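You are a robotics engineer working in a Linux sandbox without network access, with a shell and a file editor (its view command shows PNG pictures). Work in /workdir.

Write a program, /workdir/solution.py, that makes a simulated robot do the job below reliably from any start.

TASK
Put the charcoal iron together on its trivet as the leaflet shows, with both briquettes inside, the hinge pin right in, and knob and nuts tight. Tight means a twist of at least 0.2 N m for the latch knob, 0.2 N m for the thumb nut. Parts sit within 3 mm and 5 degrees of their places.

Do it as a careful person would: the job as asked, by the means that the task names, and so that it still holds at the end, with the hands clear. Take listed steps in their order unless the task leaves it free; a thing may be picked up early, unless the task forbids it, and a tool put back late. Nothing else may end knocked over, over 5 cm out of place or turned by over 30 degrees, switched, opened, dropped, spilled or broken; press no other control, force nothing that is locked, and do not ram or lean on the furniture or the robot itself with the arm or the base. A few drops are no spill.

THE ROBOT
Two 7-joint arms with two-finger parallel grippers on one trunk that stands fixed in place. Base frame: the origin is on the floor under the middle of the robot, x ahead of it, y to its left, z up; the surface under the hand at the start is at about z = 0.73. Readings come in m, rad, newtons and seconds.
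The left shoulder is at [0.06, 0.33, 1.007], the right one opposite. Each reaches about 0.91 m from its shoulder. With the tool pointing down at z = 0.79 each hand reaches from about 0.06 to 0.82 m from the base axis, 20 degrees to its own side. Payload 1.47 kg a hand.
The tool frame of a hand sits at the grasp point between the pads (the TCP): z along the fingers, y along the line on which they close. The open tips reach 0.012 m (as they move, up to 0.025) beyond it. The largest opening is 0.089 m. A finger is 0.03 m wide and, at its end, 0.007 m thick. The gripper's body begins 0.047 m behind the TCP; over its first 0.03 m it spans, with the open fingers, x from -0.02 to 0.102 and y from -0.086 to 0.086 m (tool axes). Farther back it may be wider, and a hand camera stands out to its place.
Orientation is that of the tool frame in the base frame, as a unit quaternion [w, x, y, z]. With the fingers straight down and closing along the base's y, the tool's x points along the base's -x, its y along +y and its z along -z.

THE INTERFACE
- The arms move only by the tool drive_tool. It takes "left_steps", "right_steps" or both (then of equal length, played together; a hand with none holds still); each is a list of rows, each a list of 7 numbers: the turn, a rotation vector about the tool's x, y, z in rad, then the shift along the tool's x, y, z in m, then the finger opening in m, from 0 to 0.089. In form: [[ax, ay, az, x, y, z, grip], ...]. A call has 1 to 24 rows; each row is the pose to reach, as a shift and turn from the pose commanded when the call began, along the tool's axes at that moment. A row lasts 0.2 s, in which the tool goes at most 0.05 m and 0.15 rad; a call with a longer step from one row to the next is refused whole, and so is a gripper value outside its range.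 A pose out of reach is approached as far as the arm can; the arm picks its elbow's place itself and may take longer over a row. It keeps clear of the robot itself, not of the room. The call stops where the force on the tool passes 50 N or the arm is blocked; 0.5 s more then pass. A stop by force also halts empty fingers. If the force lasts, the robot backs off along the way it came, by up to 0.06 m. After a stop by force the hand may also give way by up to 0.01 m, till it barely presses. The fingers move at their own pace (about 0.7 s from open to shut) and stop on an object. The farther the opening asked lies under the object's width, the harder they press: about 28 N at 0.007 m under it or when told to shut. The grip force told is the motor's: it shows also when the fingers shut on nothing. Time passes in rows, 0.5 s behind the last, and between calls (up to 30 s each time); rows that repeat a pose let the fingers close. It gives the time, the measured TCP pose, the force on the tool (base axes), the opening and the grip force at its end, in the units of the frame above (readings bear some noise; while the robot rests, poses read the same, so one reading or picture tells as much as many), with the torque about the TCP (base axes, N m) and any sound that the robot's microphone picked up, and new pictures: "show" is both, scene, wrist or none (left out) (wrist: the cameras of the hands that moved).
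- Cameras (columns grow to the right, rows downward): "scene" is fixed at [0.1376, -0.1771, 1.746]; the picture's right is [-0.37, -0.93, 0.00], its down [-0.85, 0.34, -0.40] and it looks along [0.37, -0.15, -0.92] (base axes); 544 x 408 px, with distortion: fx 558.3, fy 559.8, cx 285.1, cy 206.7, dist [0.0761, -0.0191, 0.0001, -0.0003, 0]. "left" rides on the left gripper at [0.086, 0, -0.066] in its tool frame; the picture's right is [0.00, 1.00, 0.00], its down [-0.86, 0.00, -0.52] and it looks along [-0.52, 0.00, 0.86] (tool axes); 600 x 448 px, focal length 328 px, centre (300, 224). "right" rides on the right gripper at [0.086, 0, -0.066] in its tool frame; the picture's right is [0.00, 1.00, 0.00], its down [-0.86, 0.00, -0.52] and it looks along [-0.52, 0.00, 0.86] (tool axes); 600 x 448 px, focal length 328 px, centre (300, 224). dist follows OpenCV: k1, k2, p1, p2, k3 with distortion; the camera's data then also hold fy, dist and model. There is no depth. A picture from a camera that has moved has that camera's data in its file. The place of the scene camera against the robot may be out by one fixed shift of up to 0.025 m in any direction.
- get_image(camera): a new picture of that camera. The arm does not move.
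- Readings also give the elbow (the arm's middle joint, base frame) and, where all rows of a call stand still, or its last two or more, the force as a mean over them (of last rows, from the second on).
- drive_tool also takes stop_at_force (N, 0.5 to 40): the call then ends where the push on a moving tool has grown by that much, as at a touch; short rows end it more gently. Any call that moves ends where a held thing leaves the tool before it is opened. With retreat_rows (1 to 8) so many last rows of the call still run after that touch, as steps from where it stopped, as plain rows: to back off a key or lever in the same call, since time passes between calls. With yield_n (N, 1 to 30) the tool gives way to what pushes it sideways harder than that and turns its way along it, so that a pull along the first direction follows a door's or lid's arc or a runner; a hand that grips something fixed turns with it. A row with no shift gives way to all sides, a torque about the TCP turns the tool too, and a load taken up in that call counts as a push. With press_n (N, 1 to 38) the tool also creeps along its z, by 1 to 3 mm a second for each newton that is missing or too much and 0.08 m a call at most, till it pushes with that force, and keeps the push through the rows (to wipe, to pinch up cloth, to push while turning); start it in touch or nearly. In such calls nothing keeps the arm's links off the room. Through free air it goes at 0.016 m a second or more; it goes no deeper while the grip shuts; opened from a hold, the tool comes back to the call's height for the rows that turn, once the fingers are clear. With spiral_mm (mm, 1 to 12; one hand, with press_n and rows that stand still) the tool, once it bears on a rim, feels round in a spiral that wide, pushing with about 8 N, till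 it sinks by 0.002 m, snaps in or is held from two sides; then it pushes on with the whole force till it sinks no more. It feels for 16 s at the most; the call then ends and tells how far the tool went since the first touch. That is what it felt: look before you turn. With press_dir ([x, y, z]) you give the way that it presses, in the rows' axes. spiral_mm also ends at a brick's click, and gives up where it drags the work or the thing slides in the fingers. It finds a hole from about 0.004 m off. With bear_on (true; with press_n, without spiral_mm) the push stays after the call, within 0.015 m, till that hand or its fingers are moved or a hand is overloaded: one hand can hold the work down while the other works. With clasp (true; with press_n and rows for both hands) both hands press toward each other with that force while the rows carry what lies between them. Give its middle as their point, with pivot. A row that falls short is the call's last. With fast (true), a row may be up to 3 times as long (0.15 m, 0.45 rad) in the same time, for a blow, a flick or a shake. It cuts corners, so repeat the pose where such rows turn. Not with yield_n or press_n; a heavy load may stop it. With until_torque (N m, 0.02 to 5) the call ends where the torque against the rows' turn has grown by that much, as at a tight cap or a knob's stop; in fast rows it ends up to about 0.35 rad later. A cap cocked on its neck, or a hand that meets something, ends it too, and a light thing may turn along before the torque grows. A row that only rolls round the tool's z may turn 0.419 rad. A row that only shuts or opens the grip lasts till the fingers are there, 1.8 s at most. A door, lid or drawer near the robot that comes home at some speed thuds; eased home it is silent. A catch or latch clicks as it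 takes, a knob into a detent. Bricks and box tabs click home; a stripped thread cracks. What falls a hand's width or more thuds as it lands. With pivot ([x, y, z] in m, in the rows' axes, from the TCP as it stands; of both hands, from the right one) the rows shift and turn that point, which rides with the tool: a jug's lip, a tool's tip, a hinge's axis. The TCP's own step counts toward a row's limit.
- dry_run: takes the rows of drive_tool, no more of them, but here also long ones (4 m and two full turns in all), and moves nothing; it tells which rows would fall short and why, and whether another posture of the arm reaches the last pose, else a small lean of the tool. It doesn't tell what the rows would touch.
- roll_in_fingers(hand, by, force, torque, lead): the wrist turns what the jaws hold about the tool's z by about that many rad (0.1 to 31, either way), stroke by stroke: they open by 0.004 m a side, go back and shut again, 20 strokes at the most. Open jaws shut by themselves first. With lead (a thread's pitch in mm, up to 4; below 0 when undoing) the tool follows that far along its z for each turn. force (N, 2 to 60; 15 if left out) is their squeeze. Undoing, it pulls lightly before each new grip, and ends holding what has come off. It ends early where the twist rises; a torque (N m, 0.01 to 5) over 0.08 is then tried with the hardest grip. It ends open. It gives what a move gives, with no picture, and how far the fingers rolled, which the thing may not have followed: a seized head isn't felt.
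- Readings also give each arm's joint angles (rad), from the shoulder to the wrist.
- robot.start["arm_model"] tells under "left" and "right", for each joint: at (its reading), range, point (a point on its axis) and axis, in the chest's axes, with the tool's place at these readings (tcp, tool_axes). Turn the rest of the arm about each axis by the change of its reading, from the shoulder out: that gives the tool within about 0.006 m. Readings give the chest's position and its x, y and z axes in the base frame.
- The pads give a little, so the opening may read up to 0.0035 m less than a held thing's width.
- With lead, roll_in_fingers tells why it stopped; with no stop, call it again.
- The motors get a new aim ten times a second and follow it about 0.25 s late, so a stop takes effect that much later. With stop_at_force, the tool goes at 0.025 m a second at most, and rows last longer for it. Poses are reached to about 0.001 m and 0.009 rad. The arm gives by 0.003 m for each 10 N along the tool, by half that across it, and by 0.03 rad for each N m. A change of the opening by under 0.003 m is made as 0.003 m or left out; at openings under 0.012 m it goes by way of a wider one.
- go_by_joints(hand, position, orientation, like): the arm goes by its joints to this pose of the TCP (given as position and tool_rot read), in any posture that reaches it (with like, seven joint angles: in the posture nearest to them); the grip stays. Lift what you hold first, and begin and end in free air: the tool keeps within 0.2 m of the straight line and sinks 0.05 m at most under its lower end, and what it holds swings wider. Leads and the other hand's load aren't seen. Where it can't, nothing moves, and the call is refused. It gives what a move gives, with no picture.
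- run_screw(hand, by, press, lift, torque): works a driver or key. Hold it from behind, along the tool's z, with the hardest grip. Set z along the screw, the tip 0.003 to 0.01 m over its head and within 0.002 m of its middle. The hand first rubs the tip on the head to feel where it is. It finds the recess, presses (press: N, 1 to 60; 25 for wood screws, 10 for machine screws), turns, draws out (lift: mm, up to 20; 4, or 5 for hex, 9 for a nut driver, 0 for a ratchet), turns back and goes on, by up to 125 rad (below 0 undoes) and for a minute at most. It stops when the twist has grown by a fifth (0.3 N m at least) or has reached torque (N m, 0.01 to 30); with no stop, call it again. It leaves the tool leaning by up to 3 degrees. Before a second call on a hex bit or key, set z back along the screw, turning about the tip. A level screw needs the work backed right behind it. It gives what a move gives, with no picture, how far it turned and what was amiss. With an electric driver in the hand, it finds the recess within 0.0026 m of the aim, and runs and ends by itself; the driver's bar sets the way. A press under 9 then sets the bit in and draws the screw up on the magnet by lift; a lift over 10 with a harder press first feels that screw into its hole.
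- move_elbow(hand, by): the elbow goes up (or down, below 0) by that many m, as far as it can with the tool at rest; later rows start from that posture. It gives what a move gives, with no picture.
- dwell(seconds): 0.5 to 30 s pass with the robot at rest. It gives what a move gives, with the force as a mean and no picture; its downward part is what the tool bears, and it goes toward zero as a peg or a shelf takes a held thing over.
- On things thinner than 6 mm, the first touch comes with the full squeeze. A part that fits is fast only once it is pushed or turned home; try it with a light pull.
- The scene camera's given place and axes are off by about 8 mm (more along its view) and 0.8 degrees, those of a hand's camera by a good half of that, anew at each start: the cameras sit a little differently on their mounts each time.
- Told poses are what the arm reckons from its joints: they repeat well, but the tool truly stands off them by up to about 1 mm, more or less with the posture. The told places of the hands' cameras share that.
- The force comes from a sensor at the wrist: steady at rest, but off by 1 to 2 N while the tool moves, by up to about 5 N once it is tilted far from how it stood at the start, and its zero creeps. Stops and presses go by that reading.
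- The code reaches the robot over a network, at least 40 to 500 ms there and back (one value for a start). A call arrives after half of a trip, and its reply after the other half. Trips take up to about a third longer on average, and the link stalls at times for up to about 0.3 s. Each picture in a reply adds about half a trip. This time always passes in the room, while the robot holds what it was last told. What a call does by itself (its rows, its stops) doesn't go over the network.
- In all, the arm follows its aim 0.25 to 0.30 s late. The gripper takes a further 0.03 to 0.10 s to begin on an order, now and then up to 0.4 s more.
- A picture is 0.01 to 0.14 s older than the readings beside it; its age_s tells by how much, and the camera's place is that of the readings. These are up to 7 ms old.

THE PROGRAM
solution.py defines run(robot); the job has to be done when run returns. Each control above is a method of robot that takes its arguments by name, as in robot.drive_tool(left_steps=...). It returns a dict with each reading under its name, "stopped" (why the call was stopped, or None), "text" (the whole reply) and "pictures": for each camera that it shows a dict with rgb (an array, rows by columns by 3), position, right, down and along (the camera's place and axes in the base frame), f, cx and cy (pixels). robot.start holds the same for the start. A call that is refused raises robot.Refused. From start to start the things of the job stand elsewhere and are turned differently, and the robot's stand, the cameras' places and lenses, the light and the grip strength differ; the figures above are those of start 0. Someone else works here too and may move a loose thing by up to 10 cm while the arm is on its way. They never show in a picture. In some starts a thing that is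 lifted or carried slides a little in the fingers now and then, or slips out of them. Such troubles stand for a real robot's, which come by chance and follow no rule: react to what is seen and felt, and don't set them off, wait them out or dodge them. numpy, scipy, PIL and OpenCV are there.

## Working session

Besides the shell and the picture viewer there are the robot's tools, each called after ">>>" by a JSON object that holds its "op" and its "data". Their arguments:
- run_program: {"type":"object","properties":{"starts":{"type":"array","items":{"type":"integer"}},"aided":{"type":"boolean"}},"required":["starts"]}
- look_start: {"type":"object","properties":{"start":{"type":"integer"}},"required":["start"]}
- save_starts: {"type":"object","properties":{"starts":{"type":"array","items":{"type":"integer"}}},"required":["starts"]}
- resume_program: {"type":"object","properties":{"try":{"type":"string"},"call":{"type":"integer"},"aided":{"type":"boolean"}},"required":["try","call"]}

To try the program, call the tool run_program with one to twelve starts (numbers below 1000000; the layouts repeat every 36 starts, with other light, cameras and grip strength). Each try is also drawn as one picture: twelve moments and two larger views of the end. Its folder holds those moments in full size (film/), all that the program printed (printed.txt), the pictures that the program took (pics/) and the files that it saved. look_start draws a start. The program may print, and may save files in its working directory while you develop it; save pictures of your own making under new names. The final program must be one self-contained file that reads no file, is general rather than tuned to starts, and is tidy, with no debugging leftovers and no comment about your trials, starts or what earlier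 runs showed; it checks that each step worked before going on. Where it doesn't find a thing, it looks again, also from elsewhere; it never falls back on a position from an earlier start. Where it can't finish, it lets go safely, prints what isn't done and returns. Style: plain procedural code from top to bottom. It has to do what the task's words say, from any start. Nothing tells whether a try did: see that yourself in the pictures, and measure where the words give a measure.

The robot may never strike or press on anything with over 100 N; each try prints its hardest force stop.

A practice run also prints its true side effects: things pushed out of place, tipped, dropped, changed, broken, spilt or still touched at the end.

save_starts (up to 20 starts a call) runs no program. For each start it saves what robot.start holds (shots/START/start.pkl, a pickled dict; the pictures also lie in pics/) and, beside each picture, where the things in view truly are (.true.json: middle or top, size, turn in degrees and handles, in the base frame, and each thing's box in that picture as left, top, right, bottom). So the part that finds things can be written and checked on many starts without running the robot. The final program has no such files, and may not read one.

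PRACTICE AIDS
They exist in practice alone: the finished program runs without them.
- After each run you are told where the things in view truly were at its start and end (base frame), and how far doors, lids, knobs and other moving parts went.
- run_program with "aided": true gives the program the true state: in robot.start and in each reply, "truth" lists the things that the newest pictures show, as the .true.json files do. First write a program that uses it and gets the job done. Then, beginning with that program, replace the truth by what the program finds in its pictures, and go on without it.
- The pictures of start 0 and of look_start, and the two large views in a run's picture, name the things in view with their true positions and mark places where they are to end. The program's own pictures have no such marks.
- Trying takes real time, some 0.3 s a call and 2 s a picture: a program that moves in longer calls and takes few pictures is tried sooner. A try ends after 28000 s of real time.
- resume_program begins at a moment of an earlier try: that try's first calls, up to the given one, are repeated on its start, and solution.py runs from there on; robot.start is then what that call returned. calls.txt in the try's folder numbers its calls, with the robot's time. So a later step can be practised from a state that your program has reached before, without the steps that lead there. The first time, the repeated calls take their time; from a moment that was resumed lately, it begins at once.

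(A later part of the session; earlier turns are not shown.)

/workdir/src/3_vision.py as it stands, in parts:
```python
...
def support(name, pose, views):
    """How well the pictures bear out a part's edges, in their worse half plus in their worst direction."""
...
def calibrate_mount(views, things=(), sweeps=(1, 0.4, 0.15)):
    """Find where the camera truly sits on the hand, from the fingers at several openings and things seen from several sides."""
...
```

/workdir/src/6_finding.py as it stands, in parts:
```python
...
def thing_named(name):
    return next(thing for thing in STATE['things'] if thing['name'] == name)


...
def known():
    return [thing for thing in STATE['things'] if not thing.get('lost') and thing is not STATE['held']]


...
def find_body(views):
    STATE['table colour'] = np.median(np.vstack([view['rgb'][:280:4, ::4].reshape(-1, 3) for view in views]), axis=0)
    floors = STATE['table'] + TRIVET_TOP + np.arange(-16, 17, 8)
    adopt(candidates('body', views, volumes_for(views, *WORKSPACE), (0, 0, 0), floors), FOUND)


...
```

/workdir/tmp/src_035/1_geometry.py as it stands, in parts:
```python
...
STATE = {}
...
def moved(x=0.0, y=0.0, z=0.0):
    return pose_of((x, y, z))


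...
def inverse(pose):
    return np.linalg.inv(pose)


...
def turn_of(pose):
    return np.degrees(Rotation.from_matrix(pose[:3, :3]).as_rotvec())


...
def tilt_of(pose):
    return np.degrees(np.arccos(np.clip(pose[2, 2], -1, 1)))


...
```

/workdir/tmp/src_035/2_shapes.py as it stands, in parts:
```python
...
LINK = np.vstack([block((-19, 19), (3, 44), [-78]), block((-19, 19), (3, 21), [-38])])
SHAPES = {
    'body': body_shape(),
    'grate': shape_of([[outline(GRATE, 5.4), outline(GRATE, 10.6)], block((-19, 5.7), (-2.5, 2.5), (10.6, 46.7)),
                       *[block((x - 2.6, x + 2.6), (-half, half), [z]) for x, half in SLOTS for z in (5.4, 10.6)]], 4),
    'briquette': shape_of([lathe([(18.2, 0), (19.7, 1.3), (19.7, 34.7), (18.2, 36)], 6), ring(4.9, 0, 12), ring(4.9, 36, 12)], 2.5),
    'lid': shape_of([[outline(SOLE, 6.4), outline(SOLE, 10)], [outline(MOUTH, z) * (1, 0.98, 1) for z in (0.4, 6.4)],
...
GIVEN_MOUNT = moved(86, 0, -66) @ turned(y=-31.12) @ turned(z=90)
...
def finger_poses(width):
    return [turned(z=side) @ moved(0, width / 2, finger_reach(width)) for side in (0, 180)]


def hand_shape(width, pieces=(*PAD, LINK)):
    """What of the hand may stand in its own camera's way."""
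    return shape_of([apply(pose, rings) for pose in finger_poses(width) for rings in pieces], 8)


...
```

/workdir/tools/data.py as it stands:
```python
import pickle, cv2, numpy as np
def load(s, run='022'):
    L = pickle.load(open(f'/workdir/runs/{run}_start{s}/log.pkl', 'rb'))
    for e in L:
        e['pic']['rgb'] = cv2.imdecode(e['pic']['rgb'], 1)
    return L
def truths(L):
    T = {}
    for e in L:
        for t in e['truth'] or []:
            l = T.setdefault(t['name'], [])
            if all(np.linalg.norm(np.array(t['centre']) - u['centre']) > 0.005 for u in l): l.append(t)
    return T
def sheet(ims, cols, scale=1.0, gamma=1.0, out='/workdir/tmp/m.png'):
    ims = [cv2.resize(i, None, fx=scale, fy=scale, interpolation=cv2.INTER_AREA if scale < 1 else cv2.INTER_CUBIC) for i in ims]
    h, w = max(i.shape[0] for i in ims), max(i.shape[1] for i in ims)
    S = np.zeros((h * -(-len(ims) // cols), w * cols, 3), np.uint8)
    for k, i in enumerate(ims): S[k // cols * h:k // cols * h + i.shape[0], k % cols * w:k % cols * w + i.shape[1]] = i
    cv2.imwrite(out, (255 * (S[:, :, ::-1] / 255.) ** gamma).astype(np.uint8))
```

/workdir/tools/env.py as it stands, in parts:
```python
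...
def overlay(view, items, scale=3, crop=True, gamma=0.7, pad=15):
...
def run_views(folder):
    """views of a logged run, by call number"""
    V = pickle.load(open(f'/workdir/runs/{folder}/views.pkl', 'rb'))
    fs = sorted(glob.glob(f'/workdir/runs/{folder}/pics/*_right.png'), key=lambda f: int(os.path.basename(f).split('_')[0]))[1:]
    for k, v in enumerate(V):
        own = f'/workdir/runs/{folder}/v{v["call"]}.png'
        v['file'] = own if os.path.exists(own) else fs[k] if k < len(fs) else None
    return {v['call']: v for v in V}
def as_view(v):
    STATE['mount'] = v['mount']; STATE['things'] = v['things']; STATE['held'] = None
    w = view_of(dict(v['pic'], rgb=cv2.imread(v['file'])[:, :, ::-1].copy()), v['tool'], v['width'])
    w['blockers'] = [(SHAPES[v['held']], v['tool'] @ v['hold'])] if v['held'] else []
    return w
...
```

>>> {"op": "run_program", "data": {"starts": [4,38,41,42], "aided": true}}

```text
start 4: the program ran to its end; ended at 736 s after 388 calls; force stops 0; side effects: none; picture: runs/035_start4/film.png
truly, at the start (base frame, m): fire grate middle [0.559, -0.012, 0.754], turned 179.0 degrees; charcoal briquette middle [0.385, 0.076, 0.748], turned 61.0 degrees; charcoal briquette middle [0.411, -0.14, 0.748], turned -23.0 degrees; iron lid middle [0.66, -0.421, 0.783], turned -97.0 degrees; hinge pin middle [0.537, -0.52, 0.746], turned -90.0 degrees; handle pillar middle [0.372, -0.44, 0.758], turned 11.0 degrees; handle pillar middle [0.676, -0.141, 0.758], turned -170.0 degrees; wooden handle middle [0.386, -0.269, 0.743], turned 112.0 degrees; latch knob middle [0.451, -0.552, 0.747], turned 62.0 degrees; thumb nut middle [0.452, -0.376, 0.737], turned -90.0 degrees; thumb nut middle [0.518, -0.442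, 0.745], turned -101.0 degrees; pressure screw middle [0.555, 0.115, 0.767], turned -90.0 degrees; wing nut middle [0.485, 0.145, 0.749], turned -90.0 degrees; charcoal iron body middle [0.51, -0.243, 0.791], turned -90.0 degrees; crank middle [0.372, 0.18, 0.741], turned 0.0 degrees; spacer tube middle [0.63, 0.1, 0.764], turned -90.0 degrees
truly, at the end (base frame, m): fire grate middle [0.51, -0.235, 0.783], turned -90.0 degrees; charcoal briquette middle [0.51, -0.269, 0.788], turned 30.0 degrees; charcoal briquette middle [0.51, -0.187, 0.788], turned -30.0 degrees; iron lid middle [0.511, -0.243, 0.866], turned -90.0 degrees; hinge pin middle [0.502, -0.144, 0.822], turned -90.0 degrees; handle pillar middle [0.372, -0.44, 0.758], turned 11.0 degrees; handle pillar middle [0.676, -0.141, 0.758], turned -170.0 degrees; wooden handle middle [0.386, -0.269, 0.743], turned 112.0 degrees; latch knob middle [0.548, -0.553, 0.741], turned -148.0 degrees; thumb nut middle [0.452, -0.376, 0.737], turned -90.0 degrees; thumb nut middle [0.518, -0.442, 0.745], turned -101.0 degrees; upper roller middle [0.374, 0.49, 0.759], turned 180.0 degrees; lower roller middle [0.454, 0.475, 0.759], turned 180.0 degrees; charcoal iron body middle [0.51, -0.243, 0.791], turned -90.0 degrees; wing nut middle [0.485, 0.23, 0.749], turned -90.0 degrees; crank middle [0.372, 0.18, 0.741], turned 0.0 degrees
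knob: it slipped out of the fingers
knob: there is no way to get at it
knob: there is no way to get at it
knob: there is no way to get at it
knob: there is no way to get at it
knob: the fingers didn't close on it
knob: it isn't where it was
knob: the hand met something
not done: knob, pillar, pillar, handle, nut, nut

start 38: the program ran to its end; ended at 1255 s after 656 calls; force stops 0; side effects: none; picture: runs/035_start38/film.png
truly, at the start (base frame, m): fire grate middle [0.64, -0.01, 0.754], turned 82.0 degrees; charcoal briquette middle [0.361, -0.158, 0.748], turned -179.0 degrees; charcoal briquette middle [0.525, -0.001, 0.748], turned -69.0 degrees; iron lid middle [0.65, -0.22, 0.783], turned -104.0 degrees; hinge pin middle [0.538, -0.52, 0.746], turned -90.0 degrees; handle pillar middle [0.406, -0.142, 0.758], turned -23.0 degrees; handle pillar middle [0.668, -0.494, 0.758], turned -47.0 degrees; wooden handle middle [0.377, -0.332, 0.743], turned -79.0 degrees; latch knob middle [0.403, -0.523, 0.745], turned -35.0 degrees; thumb nut middle [0.53, -0.446, 0.745], turned 118.0 degrees; thumb nut middle [0.675, -0.37, 0.737], turned 24.0 degrees; pressure screw middle [0.555, 0.115, 0.767], turned -90.0 degrees; charcoal iron body middle [0.51, -0.243, 0.791], turned -90.0 degrees; wing nut middle [0.485, 0.145, 0.749], turned -90.0 degrees; spacer tube middle [0.63, 0.1, 0.764], turned -90.0 degrees; spacer tube middle [0.63, 0.15, 0.764], turned -90.0 degrees
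truly, at the end (base frame, m): fire grate middle [0.51, -0.235, 0.783], turned -90.0 degrees; charcoal briquette middle [0.509, -0.186, 0.788], turned 90.0 degrees; charcoal briquette middle [0.509, -0.268, 0.788], turned -90.0 degrees; iron lid middle [0.51, -0.243, 0.866], turned -90.0 degrees; hinge pin middle [0.502, -0.144, 0.822], turned -90.0 degrees; handle pillar middle [0.51, -0.28, 0.852], turned -49.0 degrees; handle pillar middle [0.51, -0.18, 0.852], turned -111.0 degrees; wooden handle middle [0.511, -0.229, 0.893], turned -90.0 degrees; latch knob middle [0.509, -0.326, 0.839], turned -131.0 degrees; thumb nut middle [0.51, -0.28, 0.913], turned -169.0 degrees; thumb nut middle [0.51, -0.18, 0.913], turned -4.0 degrees; charcoal iron body middle [0.509, -0.243, 0.791], turned -90.0 degrees; wing nut middle [0.485, 0.23, 0.749], turned -90.0 degrees; crank middle [0.372, 0.18, 0.741], turned 0.0 degrees; leaflet middle [0.872, -0.196, 0.863], turned -91.0 degrees; thick washer middle [0.565, 0.245, 0.749], turned -90.0 degrees
briquette: the hand met something
briquette: it isn't where it was
done

start 41: the program ran to its end; ended at 1231 s after 659 calls; force stops 0; side effects: none; picture: runs/035_start41/film.png
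truly, at the start (base frame, m): fire grate middle [0.711, -0.027, 0.754], turned 169.0 degrees; charcoal briquette middle [0.51, 0.053, 0.748], turned 177.0 degrees; charcoal briquette middle [0.472, -0.049, 0.748], turned 45.0 degrees; iron lid middle [0.751, -0.29, 0.783], turned -85.0 degrees; hinge pin middle [0.637, -0.52, 0.746], turned -90.0 degrees; handle pillar middle [0.499, -0.178, 0.758], turned -119.0 degrees; handle pillar middle [0.481, -0.374, 0.758], turned 163.0 degrees; wooden handle middle [0.481, -0.487, 0.743], turned -99.0 degrees; latch knob middle [0.557, -0.453, 0.753], turned 39.0 degrees; thumb nut middle [0.634, -0.422, 0.745], turned -78.0 degrees; thumb nut middle [0.67, -0.472, 0.745], turned 45.0 degrees; pressure screw middle [0.655, 0.115, 0.767], turned -90.0 degrees; wing nut middle [0.585, 0.145, 0.749], turned -90.0 degrees; crank middle [0.472, 0.18, 0.741], turned 0.0 degrees; spacer tube middle [0.73, 0.1, 0.764], turned -90.0 degrees; thick washer middle [0.665, 0.185, 0.749], turned -90.0 degrees
truly, at the end (base frame, m): fire grate middle [0.609, -0.236, 0.783], turned -90.0 degrees; charcoal briquette middle [0.609, -0.269, 0.788], turned 149.0 degrees; charcoal briquette middle [0.61, -0.187, 0.788], turned -30.0 degrees; iron lid middle [0.61, -0.243, 0.866], turned -90.0 degrees; hinge pin middle [0.602, -0.144, 0.822], turned -90.0 degrees; handle pillar middle [0.61, -0.18, 0.852], turned -156.0 degrees; handle pillar middle [0.61, -0.28, 0.852], turned 159.0 degrees; wooden handle middle [0.61, -0.229, 0.893], turned 89.0 degrees; latch knob middle [0.609, -0.326, 0.839], turned -9.0 degrees; thumb nut middle [0.61, -0.18, 0.913], turned -77.0 degrees; thumb nut middle [0.61, -0.28, 0.913], turned 105.0 degrees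; charcoal iron body middle [0.609, -0.243, 0.791], turned -90.0 degrees; leaflet middle [0.932, -0.179, 0.863], turned -89.0 degrees; upper roller middle [0.474, 0.49, 0.759], turned 180.0 degrees; crank middle [0.472, 0.18, 0.741], turned 0.0 degrees; lower roller middle [0.554, 0.475, 0.759], turned 180.0 degrees
knob: it isn't where it was
done

start 42: the program ran to its end; ended at 523 s after 299 calls; force stops 0; side effects: none; picture: runs/035_start42/film.png
truly, at the start (base frame, m): fire grate middle [0.452, -0.066, 0.754], turned -90.0 degrees; charcoal briquette middle [0.32, -0.042, 0.748], turned 178.0 degrees; charcoal briquette middle [0.313, -0.178, 0.748], turned 134.0 degrees; iron lid middle [0.591, -0.329, 0.783], turned -84.0 degrees; hinge pin middle [0.487, -0.57, 0.746], turned -90.0 degrees; handle pillar middle [0.341, -0.279, 0.758], turned 48.0 degrees; handle pillar middle [0.365, -0.372, 0.758], turned 72.0 degrees; wooden handle middle [0.298, -0.386, 0.743], turned -104.0 degrees; latch knob middle [0.405, -0.536, 0.753], turned 37.0 degrees; thumb nut middle [0.422, -0.434, 0.742], turned -69.0 degrees; thumb nut middle [0.458, -0.506, 0.745], turned 165.0 degrees; pressure screw middle [0.505, 0.065, 0.767], turned -90.0 degrees; charcoal iron body middle [0.46, -0.293, 0.791], turned -90.0 degrees; wing nut middle [0.435, 0.095, 0.749], turned -90.0 degrees; spacer tube middle [0.58, 0.05, 0.764], turned -90.0 degrees; crank middle [0.322, 0.13, 0.741], turned 0.0 degrees
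truly, at the end (base frame, m): fire grate middle [0.461, -0.286, 0.783], turned -90.0 degrees; charcoal briquette middle [0.46, -0.32, 0.788], turned 90.0 degrees; charcoal briquette middle [0.46, -0.237, 0.788], turned 30.0 degrees; iron lid middle [0.46, -0.293, 0.866], turned -90.0 degrees; hinge pin middle [0.51, -0.599, 0.738], turned -77.0 degrees; handle pillar middle [0.341, -0.279, 0.758], turned 48.0 degrees; handle pillar middle [0.365, -0.372, 0.758], turned 72.0 degrees; wooden handle middle [0.298, -0.386, 0.743], turned -104.0 degrees; latch knob middle [0.405, -0.536, 0.753], turned 37.0 degrees; thumb nut middle [0.422, -0.434, 0.742], turned -69.0 degrees; thumb nut middle [0.458, -0.506, 0.745], turned 165.0 degrees; charcoal iron body middle [0.46, -0.293, 0.791], turned -90.0 degrees; wing nut middle [0.435, 0.18, 0.749], turned -90.0 degrees; thick washer middle [0.515, 0.195, 0.749], turned -90.0 degrees; leaflet middle [0.799, -0.245, 0.863], turned -83.0 degrees; crank middle [0.322, 0.13, 0.741], turned 0.0 degrees
grate: it isn't where it was
pin: stopped in row 2 (right hand): the held thing left the tool; the commanded pose is now the measured one
pin: stopped in row 3 (right hand): the held thing left the tool; the commanded pose is now the measured one
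pin: stopped in row 2 (right hand): the held thing left the tool; the commanded pose is now the measured one
pin: the fingers didn't close on it
pin: it isn't where it was
pin: the fingers didn't close on it
pin: it isn't where it was
pin: there is no way to get at it
not done: pin, knob, pillar, pillar, handle, nut, nut
```

```bash
cd /workdir && sed -n '/==== 5 knob/,$p' runs/035_start4/trace.txt | cut -c1-210; echo ==========; sed -n '/==== 4 pin/,$p' runs/035_start42/trace.txt | cut -c1-210
```

```text
 218   383 carry_out ==== 5 knob
 218   383 plan_grip -> knob tool [ 448.3 -559.8  758.1] y242.2 t9.4 w40 hold [13.8  0.  27.5] lean 16.0 side -0.0
 222   391 sight -> [ 450.9 -550.8  729.1] y32.5 t8.9 s0.98 err [-0.4 -1.2 -2.6] dy0.5 truetilt 9
 225   395 sight -> [ 451.  -550.9  729.3] y32.2 t8.4 s0.90 err [-0.3 -1.1 -2.4] dy0.2 truetilt 9
 227   399 sight -> [ 450.9 -550.8  729.1] y32.4 t8.4 s0.72 err [-0.4 -1.1 -2.6] dy0.4 truetilt 9
 231   406 pick_up -> w26.5 hold [13.4  0.  26.8] lean 16.0 side -0.0
 232   407 measure_hold -> [14.1  0.2 27.1] lean 16.0 side 0.0 s0.68 err [ 0.4 -0.4 -1.6] dy0.5 truetilt 9
 232   407 set_down start
 233   416 STOPPED stopped in row 3 (right hand): the held thing left the tool; the commanded pose is now the measured one fetch/set_down/travel
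 233   416 set_down SETBACK it slipped out of the fingers
 233   416 search for knob
 247   435 search -> knob [ 559.5 -552.2  748.3] y-18.0 t123.5 s0.73 err [ 0.6 -0.2 -2.3] dy-20.0 truetilt 123 lacking: 
 247   435 plan_grip -> NONE
 247   435 plan_shove -> NONE
 247   435 search for knob
 260   469 search -> knob [ 559.5 -551.7  748.4] y-17.6 t123.6 s0.76 err [ 0.6  0.4 -2.2] dy-19.6 truetilt 123 lacking: 
 260   469 plan_grip -> NONE
 260   469 plan_shove -> NONE
 260   469 search for knob
 273   504 search -> knob [ 559.5 -552.   748. ] y-16.4 t123.5 s0.78 err [ 0.7  0.1 -2.6] dy-18.4 truetilt 123 lacking: 
 273   504 plan_grip -> NONE
 273   504 plan_shove -> NONE
 273   504 search for knob
 286   539 search -> knob [ 555.9 -554.3  734.6] y123.6 t27.5 s0.51 err [3.4 1.7 6.3] dy1.6 truetilt 123 lacking: 
 286   539 plan_grip -> knob tool [ 543.2 -558.8  765.5] y279.7 t27.5 w40 hold [11.  -0.  31.9] lean 0.0 side -0.0
 291   557 sight -> [ 557.2 -556.3  730.4] y142.5 t29.5 s0.34 err [ 4.1 -0.6  1.8] dy20.5 truetilt 123
 294   561 sight -> [ 559.3 -556.4  729.5] y150.2 t32.1 s0.20 err [ 5.2 -1.8  0.6] dy28.2 truetilt 123
 294   561 plan_grip -> NONE
 294   561 plan_shove -> NONE
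 294   561 search for knob
 310   594 search -> knob [ 556.1 -554.6  734.4] y122.1 t28.1 s0.49 err [3.4 1.5 6.1] dy0.1 truetilt 123 lacking: 
 310   594 plan_grip -> knob tool [ 548.6 -557.1  765.3] y308.3 t28.1 w40 hold [11.  -0.  29.9] lean 0.0 side -0.0
 316   611 sight -> [ 551.2 -551.5  736.8] y106.1 t29.0 s0.26 err [-1.   5.7  8.4] dy-15.9 truetilt 123
 319   615 sight -> [ 553.2 -553.1  734.3] y103.2 t30.4 s0.22 err [0.2 3.3 5.6] dy-18.8 truetilt 123
 319   615 plan_grip -> knob tool [ 541.  -556.1  765.6] y291.6 t30.4 w40 hold [11.   0.  31.9] lean 0.0 side -0.0
 321   618 sight -> [ 553.4 -553.5  733.4] y103.9 t28.8 s0.21 err [0.7 2.7 5. ] dy-18.1 truetilt 123
 324   622 sight -> [ 553.9 -553.5  733.9] y105.1 t31.3 s0.20 err [0.6 2.9 5.1] dy-16.9 truetilt 123
 326   626 sight -> [ 554.5 -553.9  734. ] y106.1 t33.6 s0.18 err [0.9 3.  4.9] dy-15.9 truetilt 123
 330   633 let_go F [-1.5  0.6  1.2] T 0.01
 332   636 pick_up SETBACK the fingers didn't close on it
 332   636 plan_grip -> knob tool [ 541.6 -555.5  765.2] y296.5 t33.6 w31 hold [11.   0.  31.9] lean 0.0 side -0.0
 335   642 sight -> [ 553.9 -552.2  735.2] y104.1 t29.2 s0.25 err [-0.3  5.1  7.7] dy-17.9 truetilt 121
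 338   646 sight -> [ 554.2 -551.9  736.1] y106.1 t32.0 s0.27 err [-0.7  5.5  8.2] dy-15.9 truetilt 121
 338   646 plan_grip -> knob tool [ 541.2 -547.1  765.6] y115.1 t45.7 w40 hold [-13.8   0.   29.5] lean -16.0 side 0.0
 344   658 sight -> [ 552.1 -550.   739.2] y106.1 t33.5 s0.19 err [-2.8  8.1 11.1] dy-15.9 truetilt 121
 347   663 sight -> [ 553.6 -550.6  737.8] y108.1 t33.5 s0.20 err [-1.6  7.   9.8] dy-13.9 truetilt 121
 349   667 sight SETBACK it isn't where it was
 349   667 search for knob
 353   675 ELBOW now 24
 365   690 search -> knob [ 558.2 -554.7  734.2] y123.4 t28.7 s0.49 err [3.7 1.9 6.8] dy1.4 truetilt 121 lacking: 
 365   690 plan_grip -> knob tool [ 551.1 -556.   765.2] y309.0 t28.7 w40 hold [11.  -0.  29.9] lean 0.0 side -0.0
 370   707 sight -> [ 553.9 -552.3  735.8] y104.8 t29.4 s0.27 err [-0.3  5.1  8.3] dy-17.2 truetilt 121
 373   711 sight -> [ 553.9 -551.8  736.2] y105.9 t29.7 s0.23 err [-0.6  5.3  8.7] dy-16.1 truetilt 121
 373   711 plan_grip -> knob tool [ 544.9 -554.1  764.8] y293.7 t29.7 w40 hold [11.  -0.  27.9] lean 0.0 side -0.0
 375   715 sight -> [ 555.2 -553.4  734.2] y106.1 t29.4 s0.27 err [0.8 3.8 6.7] dy-15.9 truetilt 121
 378   719 sight -> [ 555.8 -553.6  733.8] y106.1 t30.6 s0.21 err [1.  3.4 6.2] dy-15.9 truetilt 121
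 380   724 sight -> [ 556.4 -553.6  734.2] y106.8 t32.9 s0.17 err [1.  3.5 6.2] dy-15.2 truetilt 121
 383   729 feel -> 3.6 F [-1.8  1.1  2.1]
 388   736 withdraw -> FINAL grate [-0.8 -0.6 -0.6] dy-0.3 truetilt 0 lid [-1.9  0.3 -0.6] dy-0.3 truetilt 0 briquette [-0.6 -0.2 -0.6] dy-0.3 truetilt 0 briquette [-1.  -0.2 -0.6] dy-0.3 truetilt 0 pin [-0.3 -
 388   736 END cpu 126
==========
 185   319 carry_out ==== 4 pin
 185   319 plan_grip -> pin tool [ 450.9 -570.3  769.7] y179.8 t0.0 w34 hold [21.  -0.  21.5] lean 0.0 side -0.0
 187   324 sight -> [ 472.8 -570.4  748. ] y0.1 t0.0 s0.63 err [ 0.3 -0.4  2. ] dy0.1 truetilt 90
 189   326 sight -> [ 472.9 -570.1  748.5] y0.0 t0.0 s0.90 err [ 0.4 -0.1  2.5] dy0.0 truetilt 90
 191   330 sight -> [ 473.  -570.   748.6] y-0.1 t0.0 s1.01 err [0.5 0.  2.6] dy-0.1 truetilt 90
 194   336 STOPPED stopped in row 2 (right hand): the held thing left the tool; the commanded pose is now the measured one fetch/pick_up/set_grip
 194   336 pick_up SETBACK stopped in row 2 (right hand): the held thing left the tool; the commanded pose is now the measured one
 194   336 plan_grip -> pin tool [ 452.  -569.9  770.1] y179.9 t0.0 w34 hold [21.  -0.  21.5] lean 0.0 side -0.0
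 198   340 sight -> [ 475.9 -578.   748. ] y3.0 t0.0 s0.62 err [ 0.4 -0.2  2. ] dy-0.0 truetilt 90
 200   343 sight -> [ 475.8 -577.9  748.1] y2.8 t0.0 s0.75 err [ 0.3 -0.2  2.1] dy-0.2 truetilt 90
 200   343 plan_grip -> pin tool [ 454.8 -579.   769.6] y182.8 t0.0 w34 hold [21.  -0.  21.5] lean 0.0 side -0.0
 202   345 sight -> [ 475.8 -578.   748.1] y2.9 t0.0 s0.59 err [ 0.3 -0.3  2.1] dy-0.1 truetilt 90
 204   348 sight -> [ 475.9 -577.9  748.2] y2.8 t0.0 s0.81 err [ 0.4 -0.2  2.2] dy-0.2 truetilt 90
 206   351 sight -> [ 475.9 -577.8  748.4] y2.8 t0.0 s0.78 err [ 0.4 -0.1  2.4] dy-0.2 truetilt 90
 209   358 STOPPED stopped in row 3 (right hand): the held thing left the tool; the commanded pose is now the measured one fetch/pick_up/set_grip
 209   358 pick_up SETBACK stopped in row 3 (right hand): the held thing left the tool; the commanded pose is now the measured one
 209   358 plan_grip -> pin tool [ 454.9 -578.8  769.9] y2.8 t0.0 w34 hold [-21.    0.   21.5] lean 0.0 side 0.0
 210   360 ELBOW now 46
 216   369 sight -> [ 476.1 -580.6  747.9] y3.6 t0.0 s0.80 err [-0.4  0.3  1.9] dy0.6 truetilt 90
 218   371 sight -> [ 476.4 -580.8  747.5] y3.6 t0.0 s1.02 err [-0.1  0.1  1.5] dy0.6 truetilt 90
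 220   375 sight -> [ 476.3 -580.7  747.9] y3.5 t0.0 s1.01 err [-0.2  0.2  1.9] dy0.5 truetilt 90
 223   381 STOPPED stopped in row 2 (right hand): the held thing left the tool; the commanded pose is now the measured one fetch/pick_up/set_grip
 223   381 pick_up SETBACK stopped in row 2 (right hand): the held thing left the tool; the commanded pose is now the measured one
 223   381 plan_grip -> pin tool [ 455.3 -581.9  771.4] y183.5 t0.0 w34 hold [21.  -0.  23.5] lean 0.0 side -0.0
 229   391 sight -> [ 479.8 -589.8  748. ] y2.5 t0.0 s0.74 err [ 0.3 -0.2  2. ] dy-0.5 truetilt 90
 231   393 sight -> [ 479.8 -589.7  748.2] y2.3 t0.0 s0.71 err [ 0.3 -0.1  2.2] dy-0.7 truetilt 90
 231   393 plan_grip -> pin tool [ 458.  -590.6  772.3] y182.3 t25.0 w34 hold [30.  -0.  12.6] lean 25.0 side -0.0
 233   397 sight -> [ 479.8 -589.8  748. ] y2.4 t0.0 s0.19 err [ 0.3 -0.2  2. ] dy-0.6 truetilt 90
 236   400 sight -> [ 479.8 -589.9  747.4] y2.3 t0.0 s0.50 err [ 0.3 -0.3  1.4] dy-0.7 truetilt 90
 238   404 sight -> [ 479.9 -589.9  747.3] y2.2 t0.0 s0.60 err [ 0.4 -0.3  1.3] dy-0.8 truetilt 90
 241   410 let_go F [ 0.2 -0.3 -0.1] T -0.02
 243   413 pick_up SETBACK the fingers didn't close on it
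 243   413 plan_grip -> pin tool [ 458.8 -590.7  773.3] y2.2 t25.0 w34 hold [-30.    0.   14.6] lean -25.0 side 0.0
 251   425 sight SETBACK it isn't where it was
 251   425 search for pin
 256   433 ELBOW now 42
 266   445 search -> pin [ 483.2 -586.1  748.3] y29.9 t0.0 s0.69 err [-1.2  0.1  2.3] dy0.9 truetilt 90 lacking: 
 266   445 plan_grip -> pin tool [ 467.8 -595.   771.6] y209.9 t8.0 w34 hold [20.8 -0.  20.6] lean 8.0 side -0.0
 268   457 sight -> [ 484.6 -586.3  748.1] y29.1 t0.0 s0.55 err [ 0.2 -0.2  2.1] dy0.1 truetilt 90
 270   459 sight -> [ 484.6 -586.   748.4] y28.9 t0.0 s0.80 err [ 0.3 -0.   2.4] dy-0.1 truetilt 90
 272   463 sight -> [ 484.5 -585.7  748.5] y29.0 t0.0 s0.86 err [0.2 0.3 2.5] dy0.0 truetilt 90
 275   468 ASTRAY [-0.9  4.5 -6. ] [-0.6  0.3  0.4] [-20.1  23.4 -11.1 120.3  -3.9  40.2 -56. ]
 275   468 let_go F [-0.7 -3.5  9.1] T -0.03
 277   472 ASTRAY [ 1.6 -4.1  5.8] [ 0.3 -0.1 -0.5] [-19.3  18.8 -10.9 119.2  -4.4  46.2 -55.7]
 277   472 pick_up SETBACK the fingers didn't close on it
 277   472 plan_grip -> pin tool [ 469.  -594.3  771.8] y29.0 t8.0 w34 hold [-20.8   0.   20.6] lean -8.0 side 0.0
 282   481 sight SETBACK it isn't where it was
 282   481 search for pin
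 287   489 ELBOW now 74
 297   501 search -> pin [ 494.9 -601.6  740.2] y12.4 t0.0 s0.84 err [-1.   0.5  2.2] dy-0.6 truetilt 90 lacking: 
 297   501 plan_grip -> NONE
 297   501 plan_shove -> NONE
 299   523 withdraw -> FINAL grate [-1.6 -0.2  2.5] dy-0.1 truetilt 0 lid [-0.2  0.1  2.5] dy-0.1 truetilt 0 briquette [-0.5 -0.8  2.3] dy-0.1 truetilt 0 briquette [-0.6  0.2  2.6] dy-0.1 truetilt 0
 299   523 END cpu 76
```

```bash
cd /workdir && for s in 4 38 41 42; do head -1 runs/035_start$s/trace.txt | cut -c1-200; grep -m1 take_stock runs/035_start$s/trace.txt; grep "lower ->" runs/035_start$s/trace.txt | awk '{printf "%s ", $NF}'; echo; python3 -c "
import json;d=json.load(open('runs/035_start$s/pics/000_right.json'));print({k:d[k] for k in d if k not in ('right','down','along','position')})"; done; grep -h -m1 take_stock runs/03[0-3]_start*/trace.txt; sed -n 1,40p runs/035_start42/trace.txt | cut -c1-160
```

```text
  41    71 take_stock -> table 728.5 side -604 clar 1.00 mount [-4.9 -1.  -5. ] [-0.2  0.4  0.1]
  41    71 take_stock -> table 728.5 side -604 clar 1.00 mount [-4.9 -1.  -5. ] [-0.2  0.4  0.1]
-0.0 0.7 2.4 0.1 
{'f': 328.3, 'cx': 300.0, 'cy': 224.0, 'age_s': 0.095}
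  40    75 take_stock -> table 728.6 side -602 clar 1.00 mount [ 3.7 -2.9  0.5] [-0.3  0.   0.1]
  40    75 take_stock -> table 728.6 side -602 clar 1.00 mount [ 3.7 -2.9  0.5] [-0.3  0.   0.1]
0.1 0.7 0.1 -0.2 0.5 0.2 -0.1 
{'f': 328.3, 'cx': 300.0, 'cy': 224.0, 'age_s': 0.023}
  45    80 take_stock -> table 728.6 side -604 clar 0.94 mount [0.1 1.8 5. ] [ 0.2 -0.  -0.1]
  45    80 take_stock -> table 728.6 side -604 clar 0.94 mount [0.1 1.8 5. ] [ 0.2 -0.  -0.1]
0.4 0.3 0.7 -0.1 0.0 0.0 -0.4 
{'f': 328.3, 'cx': 300.0, 'cy': 224.0, 'age_s': 0.065}
  46    68 take_stock -> table 732.1 side -655 clar 0.59 mount [-2.6  2.5  6.3] [0.9 0.2 0.3]
  46    68 take_stock -> table 732.1 side -655 clar 0.59 mount [-2.6  2.5  6.3] [0.9 0.2 0.3]
0.2 0.6 0.5 1.1 
{'f': 328.3, 'cx': 300.0, 'cy': 224.0, 'age_s': 0.099}
  32    95 take_stock -> table 729.1 side -604 clar 0.92 mount [ 0.1 -0.8  7. ] [-0.3  0.   0. ]
  33    81 take_stock -> table 728.6 side -604 clar 0.69 mount [-1.6 -0.8  5.6] [-0.2  0.2  0.4]
  32    74 take_stock -> table 728.5 side -604 clar 1.00 mount [-0.8 -1.7  1.7] [-0.4  0.2 -0.1]
  33    78 take_stock -> table 729.2 side -604 clar 1.00 mount [ 2.2 -1.   3.2] [-0.2  0.  -0.2]
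  33    83 take_stock -> table 728.9 side -654 clar 1.00 mount [ 1.1  2.7 -2.5] [-0.1  0.3  0.1]
  33    91 take_stock -> table 729.6 side -703 clar 1.00 mount [-0.7  0.6  6. ] [-0.1  0.1  0.1]
  42    94 take_stock -> table 729.1 side -602 clar 1.00 mount [ 0.1 -0.7  7. ] [-0.2  0.  -0. ]
  42    78 take_stock -> table 728.7 side -604 clar 0.77 mount [-1.8 -0.8  5.5] [-0.2  0.3  0.4]
  44    71 take_stock -> table 728.5 side -602 clar 1.00 mount [-0.6 -1.5  1.6] [-0.3  0.2 -0.1]
  45    76 take_stock -> table 728.7 side -604 clar 1.00 mount [-4.9 -1.1 -5. ] [-0.3  0.4  0. ]
  42    80 take_stock -> table 729.1 side -654 clar 1.00 mount [ 1.1  2.8 -2.5] [-0.1  0.3  0. ]
  47    81 take_stock -> table 728.6 side -654 clar 0.97 mount [ 2.3  2.2 -0. ] [-0.2  0.2  0.1]
  43    78 take_stock -> table 728.6 side -703 clar 0.97 mount [ 0.2 -3.9  3.9] [-0.1 -0.4  0.5]
  45    80 take_stock -> table 728.4 side -604 clar 0.93 mount [-3.4 -1.1 -1.4] [-0.4 -0.3  0.2]
  44    76 take_stock -> table 729.2 side -604 clar 1.00 mount [ 2.2 -1.1  3.2] [-0.2  0.  -0.2]
  46    74 take_stock -> table 728.3 side -655 clar 0.91 mount [-1.8  0.2 -4.8] [-0.4 -0.2  0.6]
  46    68 take_stock -> table 732.1 side -655 clar 0.59 mount [-2.6  2.5  6.3] [0.9 0.2 0.3]
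      body [ 459.1 -206.   749.1] y-90.1 t0.4 0.59
      trivet [ 459.1 -206.   749.1] y-90.1 t0.4 0.00
      grate [451.1 -66.3 732.4] y-89.8 t0.0 0.78
      handle [ 298.7 -385.8  733.5] y75.6 t3.2 0.70
      board [ 464.2 -515.2  732.6] y-0.0 t0.0 0.69
      lid [ 580.7 -241.7  732.6] y-83.8 t0.0 0.63
      nut [ 457.3 -505.9  740.8] y2.4 t0.0 0.89
      pillar [ 341.1 -279.9  732.7] y0.4 t0.0 0.78
      briquette [ 312.8 -178.2  732.4] y14.3 t0.0 0.77
      briquette [320.5 -42.3 732.3] y-1.3 t0.0 0.76
      knob [ 403.8 -536.2  740.2] y66.8 t0.0 0.70
      pillar [ 363.9 -372.1  732.8] y-1.1 t0.0 0.65
      pin [ 471.9 -570.4  748.2] y-0.2 t0.0 0.57
      nut [518.1 190.5 745.1] y159.6 t14.8 0.37
  46    68 carry_out ==== 0 grate
  46    68 plan_grip -> grate tool [451.1 -59.7 783. ] y270.2 t0.0 w24 hold [-6.6  0.  50.6] lean 0.0 side 0.0
  50    87 sight -> [451.5 -65.6 732.7] y-89.9 t0.0 s1.15 err [-0.5  0.4  2.7] dy0.1 truetilt 0
  53    90 sight -> [451.5 -65.6 732.6] y-89.9 t0.0 s1.05 err [-0.5  0.4  2.6] dy0.1 truetilt 0
  55    94 sight SETBACK it isn't where it was
  55    94 search for grate
  68   112 search -> grate [534.8 -88.8 732.5] y-80.9 t0.0 s0.97 err [-1.2  0.2  2.5] dy0.1 truetilt 0 lacking: 
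  68   112 plan_grip -> grate tool [533.7 -82.3 783.1] y279.1 t0.0 w24 hold [-6.6  0.  50.6] lean 0.0 side 0.0
  71   135 sight -> [536.2 -88.  732.5] y-80.9 t0.0 s1.15 err [0.2 1.  2.5] dy0.1 truetilt 0
  74   138 sight -> [536.  -88.2 732.5] y-80.9 t0.0 s1.00 err [0.  0.8 2.5] dy0.1 truetilt 0
  76   142 sight -> [535.9 -88.3 732.7] y-80.8 t0.0 s0.81 err [-0.1  0.7  2.7] dy0.2 truetilt 0
  80   150 pick_up -> w6.0 hold [-6.3  0.  50.7] lean 0.0 side 0.0
  81   150 measure_hold -> [-6.8 -0.  50.7] lean 0.3 side -0.0 s0.71 err [-0.7  0.2  3.2] dy0.4 truetilt 0
  86   158 measure_hold -> [-6.4 -0.  50.4] lean 0.0 side -0.0 s0.56 err [-0.4 -0.3  3.4] dy-0.1 truetilt 1
  86   158 sight_iron -> body [ 459.8 -205.5  749.1] y-89.8 t0.4 s0.46 err [0.3 0.2 3. ] dy0.2 truetilt 0
  89   162 sight_iron -> body [ 459.7 -205.5  749.1] y-89.8 t0.4 s0.47 err [0.2 0.2 3. ] dy0.2 truetilt 0
  89   162 measure_hold -> [-6.9  0.  50.8] lean 0.3 side -0.0 s0.73 err [ 0.3 -0.5  2.5] dy0.4 truetilt 0
  93   172 work_in -> short 0.0 calls 3 moved [  0.4  -0.1 -63.5]
  95   175 feel -> 5.2 F [ 0.   0.  -2.9]
  95   175 lower -> 0.2
  95   175 let_go F [ 0.   0.  -2.9] T 0.0
  97   177 carry_out ==== 1 briquette
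  97   177 plan_grip -> briquette tool [ 312.5 -178.4  777.9] y223.5 t0.0 w50 hold [ 0.   0.  45.4] lean 0.0 side -0.0
 100   182 sight -> [ 313.3 -178.4  732.6] y13.7 t0.0 s0.69 err [ 0.3 -0.4  2.6] dy-0.3 truetilt 0
 103   186 sight -> [ 313.2 -178.1  733.1] y14.0 t0.0 s0.72 err [ 0.2 -0.1  3.1] dy0.0 truetilt 0
```

```bash
cd /workdir && cat > tools/cal2.py <<'E'
exec(open('/workdir/tools/env.py').read())
def survey_views(folder):
    V = run_views(folder); vs = [v for v in V.values() if 'survey' in v['stack'] and 'search' not in v['stack']]
    out = []
    for v in vs:
        w = as_view(v); w['truth'] = v['truth']; out.append(w)
    STATE.update(mount=GIVEN_MOUNT, things=[], doubted=[], held=None, table=730.0, clarity=0.8)
    return out[:-3], out[-3:]
def ms(): 
    d = inverse(GIVEN_MOUNT) @ STATE['mount']; return '%s %s' % (d[:3, 3], turn_of(d))
def finger_support(views):
    return np.mean([support('finger', v['tool'] @ p, [dict(v, hand=hand_shape(v['width'], [LINK]), blockers=())]) for v in views for p in finger_poses(v['width'])])
E
cat > tmp/t1.py <<'E'
exec(open('/workdir/tools/cal2.py').read())
V, N = survey_views('035_start42')
calibrate_mount(V); print(ms(), finger_support(V))
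ims=[]
for k in (0,1,2):
    v=V[k]; vv=dict(v, hand=hand_shape(v['width'], [LINK]), blockers=())
    ims.append(overlay(vv, [(SHAPES['finger'], inverse(STATE['mount']) @ p) for p in finger_poses(v['width'])], scale=2, crop=False)[480:, 100:1100])
find_body(V); b=thing_named('body'); print(b['pose'][:3,3], tilt_of(b['pose']), b['score'])
calibrate_mount(V+N, known(), ()); print(ms(), finger_support(V), b['pose'][:3,3], support('body', b['pose'], V+N))
cv2.imwrite('tmp/a.png', np.vstack(ims)[:,:,::-1])
E
python3 tmp/t1.py
```

```text
[-2.77  2.96  4.26] [0.32 0.27 0.13] 0.06230504505351644
[ 455.55 -205.87  752.48] 0.448513398430299 0.5886876323619785
[-2.57  2.47  6.31] [0.93 0.22 0.27] 0.07479057618262203 [ 459.09 -205.98  749.14] 0.7105251663087016
```

View /workdir/tmp/a.png

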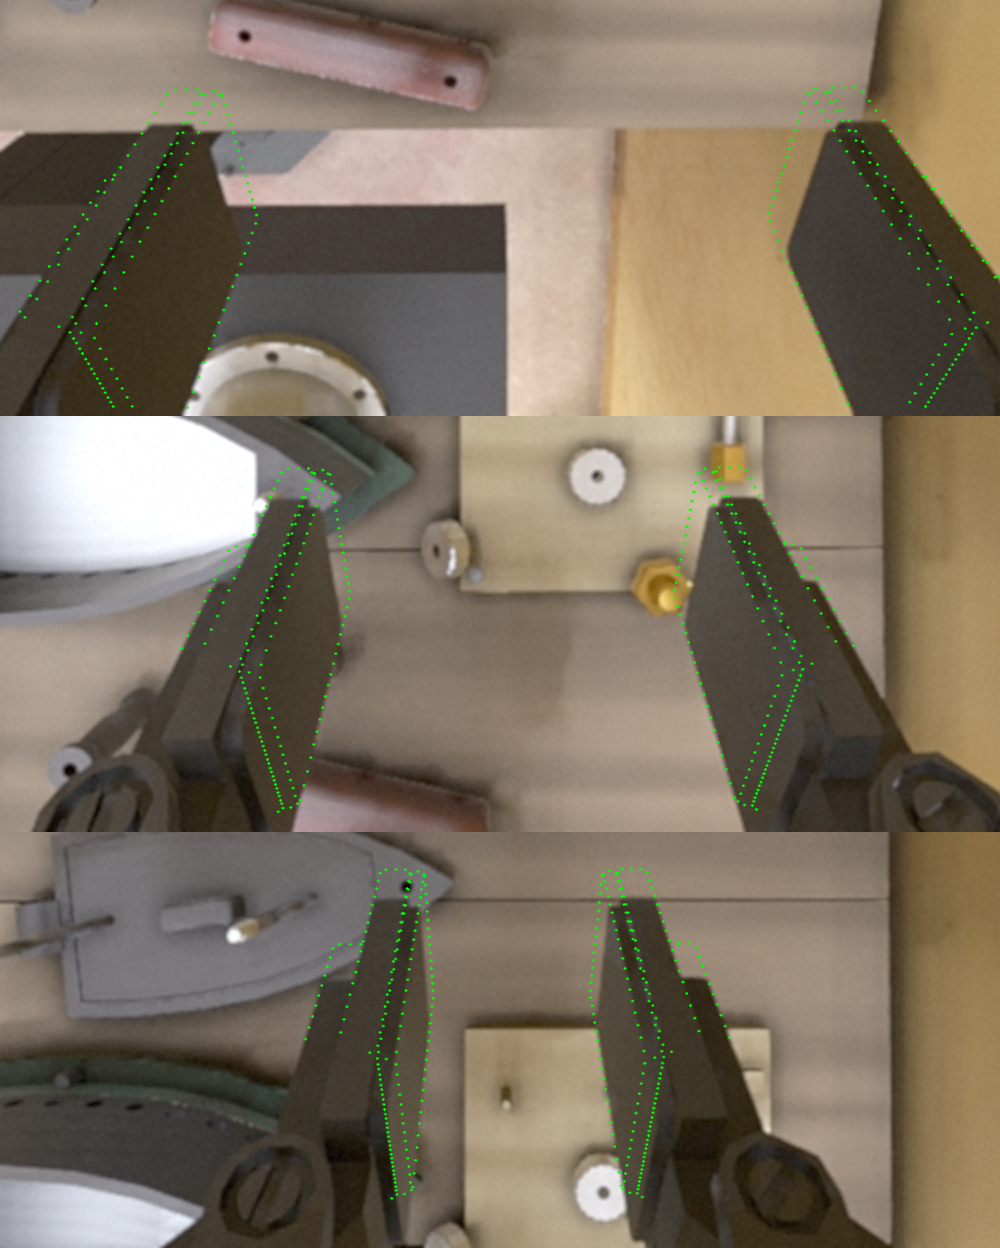

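```bash
cd /workdir && cat > tmp/t1.py <<'E'
exec(open('/workdir/tools/cal2.py').read())
for folder in sys.argv[1:]:
    V, N = survey_views(folder)
    print(folder)
    for off in [(0,0,0),(0,0,6),(0,0,-6),(5,0,0),(-5,0,0)]:
        STATE['mount'] = moved(*off) @ GIVEN_MOUNT; t0=time.process_time()
        calibrate_mount(V[:6]); print('  ', off, ms(), '%.2f'%finger_support(V), '%.1fs'%(time.process_time()-t0))
E
export OMP_NUM_THREADS=1; python3 tmp/t1.py 035_start42 035_start4 032_start11 > tmp/o1 & python3 tmp/t1.py 035_start41 032_start1 > tmp/o2; wait; cat tmp/o1 tmp/o2
```

```text
035_start42
   (0, 0, 0) [-2.76 -0.54 10.48] [0.53 0.27 0.16] 0.61 0.2s
   (0, 0, 6) [-2.77 -0.6  10.5 ] [0.49 0.27 0.14] 0.61 0.2s
   (0, 0, -6) [-2.75  5.3  -0.05] [0.14 0.27 0.15] 0.04 0.2s
   (5, 0, 0) [-2.87  2.65  4.63] [0.23 0.33 0.13] 0.06 0.2s
   (-5, 0, 0) [-2.82  2.71  4.57] [0.27 0.31 0.15] 0.06 0.2s
035_start4
   (0, 0, 0) [-4.91 -0.72 -5.09] [-0.07  0.4   0.02] 0.81 0.1s
   (0, 0, 6) [-4.91 -0.74 -5.07] [-0.08  0.4   0.02] 0.81 0.2s
   (0, 0, -6) [-4.96 -0.69 -5.13] [-0.07  0.44  0.03] 0.80 0.1s
   (5, 0, 0) [-4.93 -0.76 -5.06] [-0.1   0.41  0.02] 0.81 0.2s
   (-5, 0, 0) [-4.92 -0.72 -5.09] [-0.07  0.41  0.02] 0.81 0.2s
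032_start11
   (0, 0, 0) [-1.9  -0.09  5.29] [0.2  0.31 0.32] 0.47 0.1s
   (0, 0, 6) [-1.78 -0.15  5.28] [0.16 0.26 0.32] 0.47 0.1s
   (0, 0, -6) [-1.65  4.09 -1.4 ] [0.31 0.18 0.31] 0.06 0.1s
   (5, 0, 0) [-1.86 -0.15  5.3 ] [0.17 0.29 0.32] 0.47 0.1s
   (-5, 0, 0) [-1.9  -0.05  5.28] [0.23 0.31 0.33] 0.47 0.1s
035_start41
   (0, 0, 0) [-0.07  1.97  4.97] [ 0.3   0.07 -0.18] 0.65 0.2s
   (0, 0, 6) [-0.07  1.96  4.98] [ 0.29  0.07 -0.18] 0.65 0.2s
   (0, 0, -6) [-0.06  1.99  4.96] [ 0.31  0.06 -0.17] 0.65 0.2s
   (5, 0, 0) [-0.07  1.95  4.98] [ 0.29  0.07 -0.18] 0.65 0.2s
   (-5, 0, 0) [-0.06  1.95  4.97] [ 0.29  0.06 -0.17] 0.65 0.2s
032_start1
   (0, 0, 0) [ 0.06 -0.95  7.13] [-0.32  0.04  0.01] 0.64 0.2s
   (0, 0, 6) [ 0.05 -0.82  7.09] [-0.25  0.04  0.  ] 0.65 0.2s
   (0, 0, -6) [0.04 2.63 1.31] [-0.23  0.06  0.03] 0.10 0.2s
   (5, 0, 0) [ 0.05 -0.87  7.1 ] [-0.28  0.04  0.  ] 0.65 0.2s
   (-5, 0, 0) [ 0.07 -0.95  7.12] [-0.32  0.04  0.01] 0.64 0.2s
```

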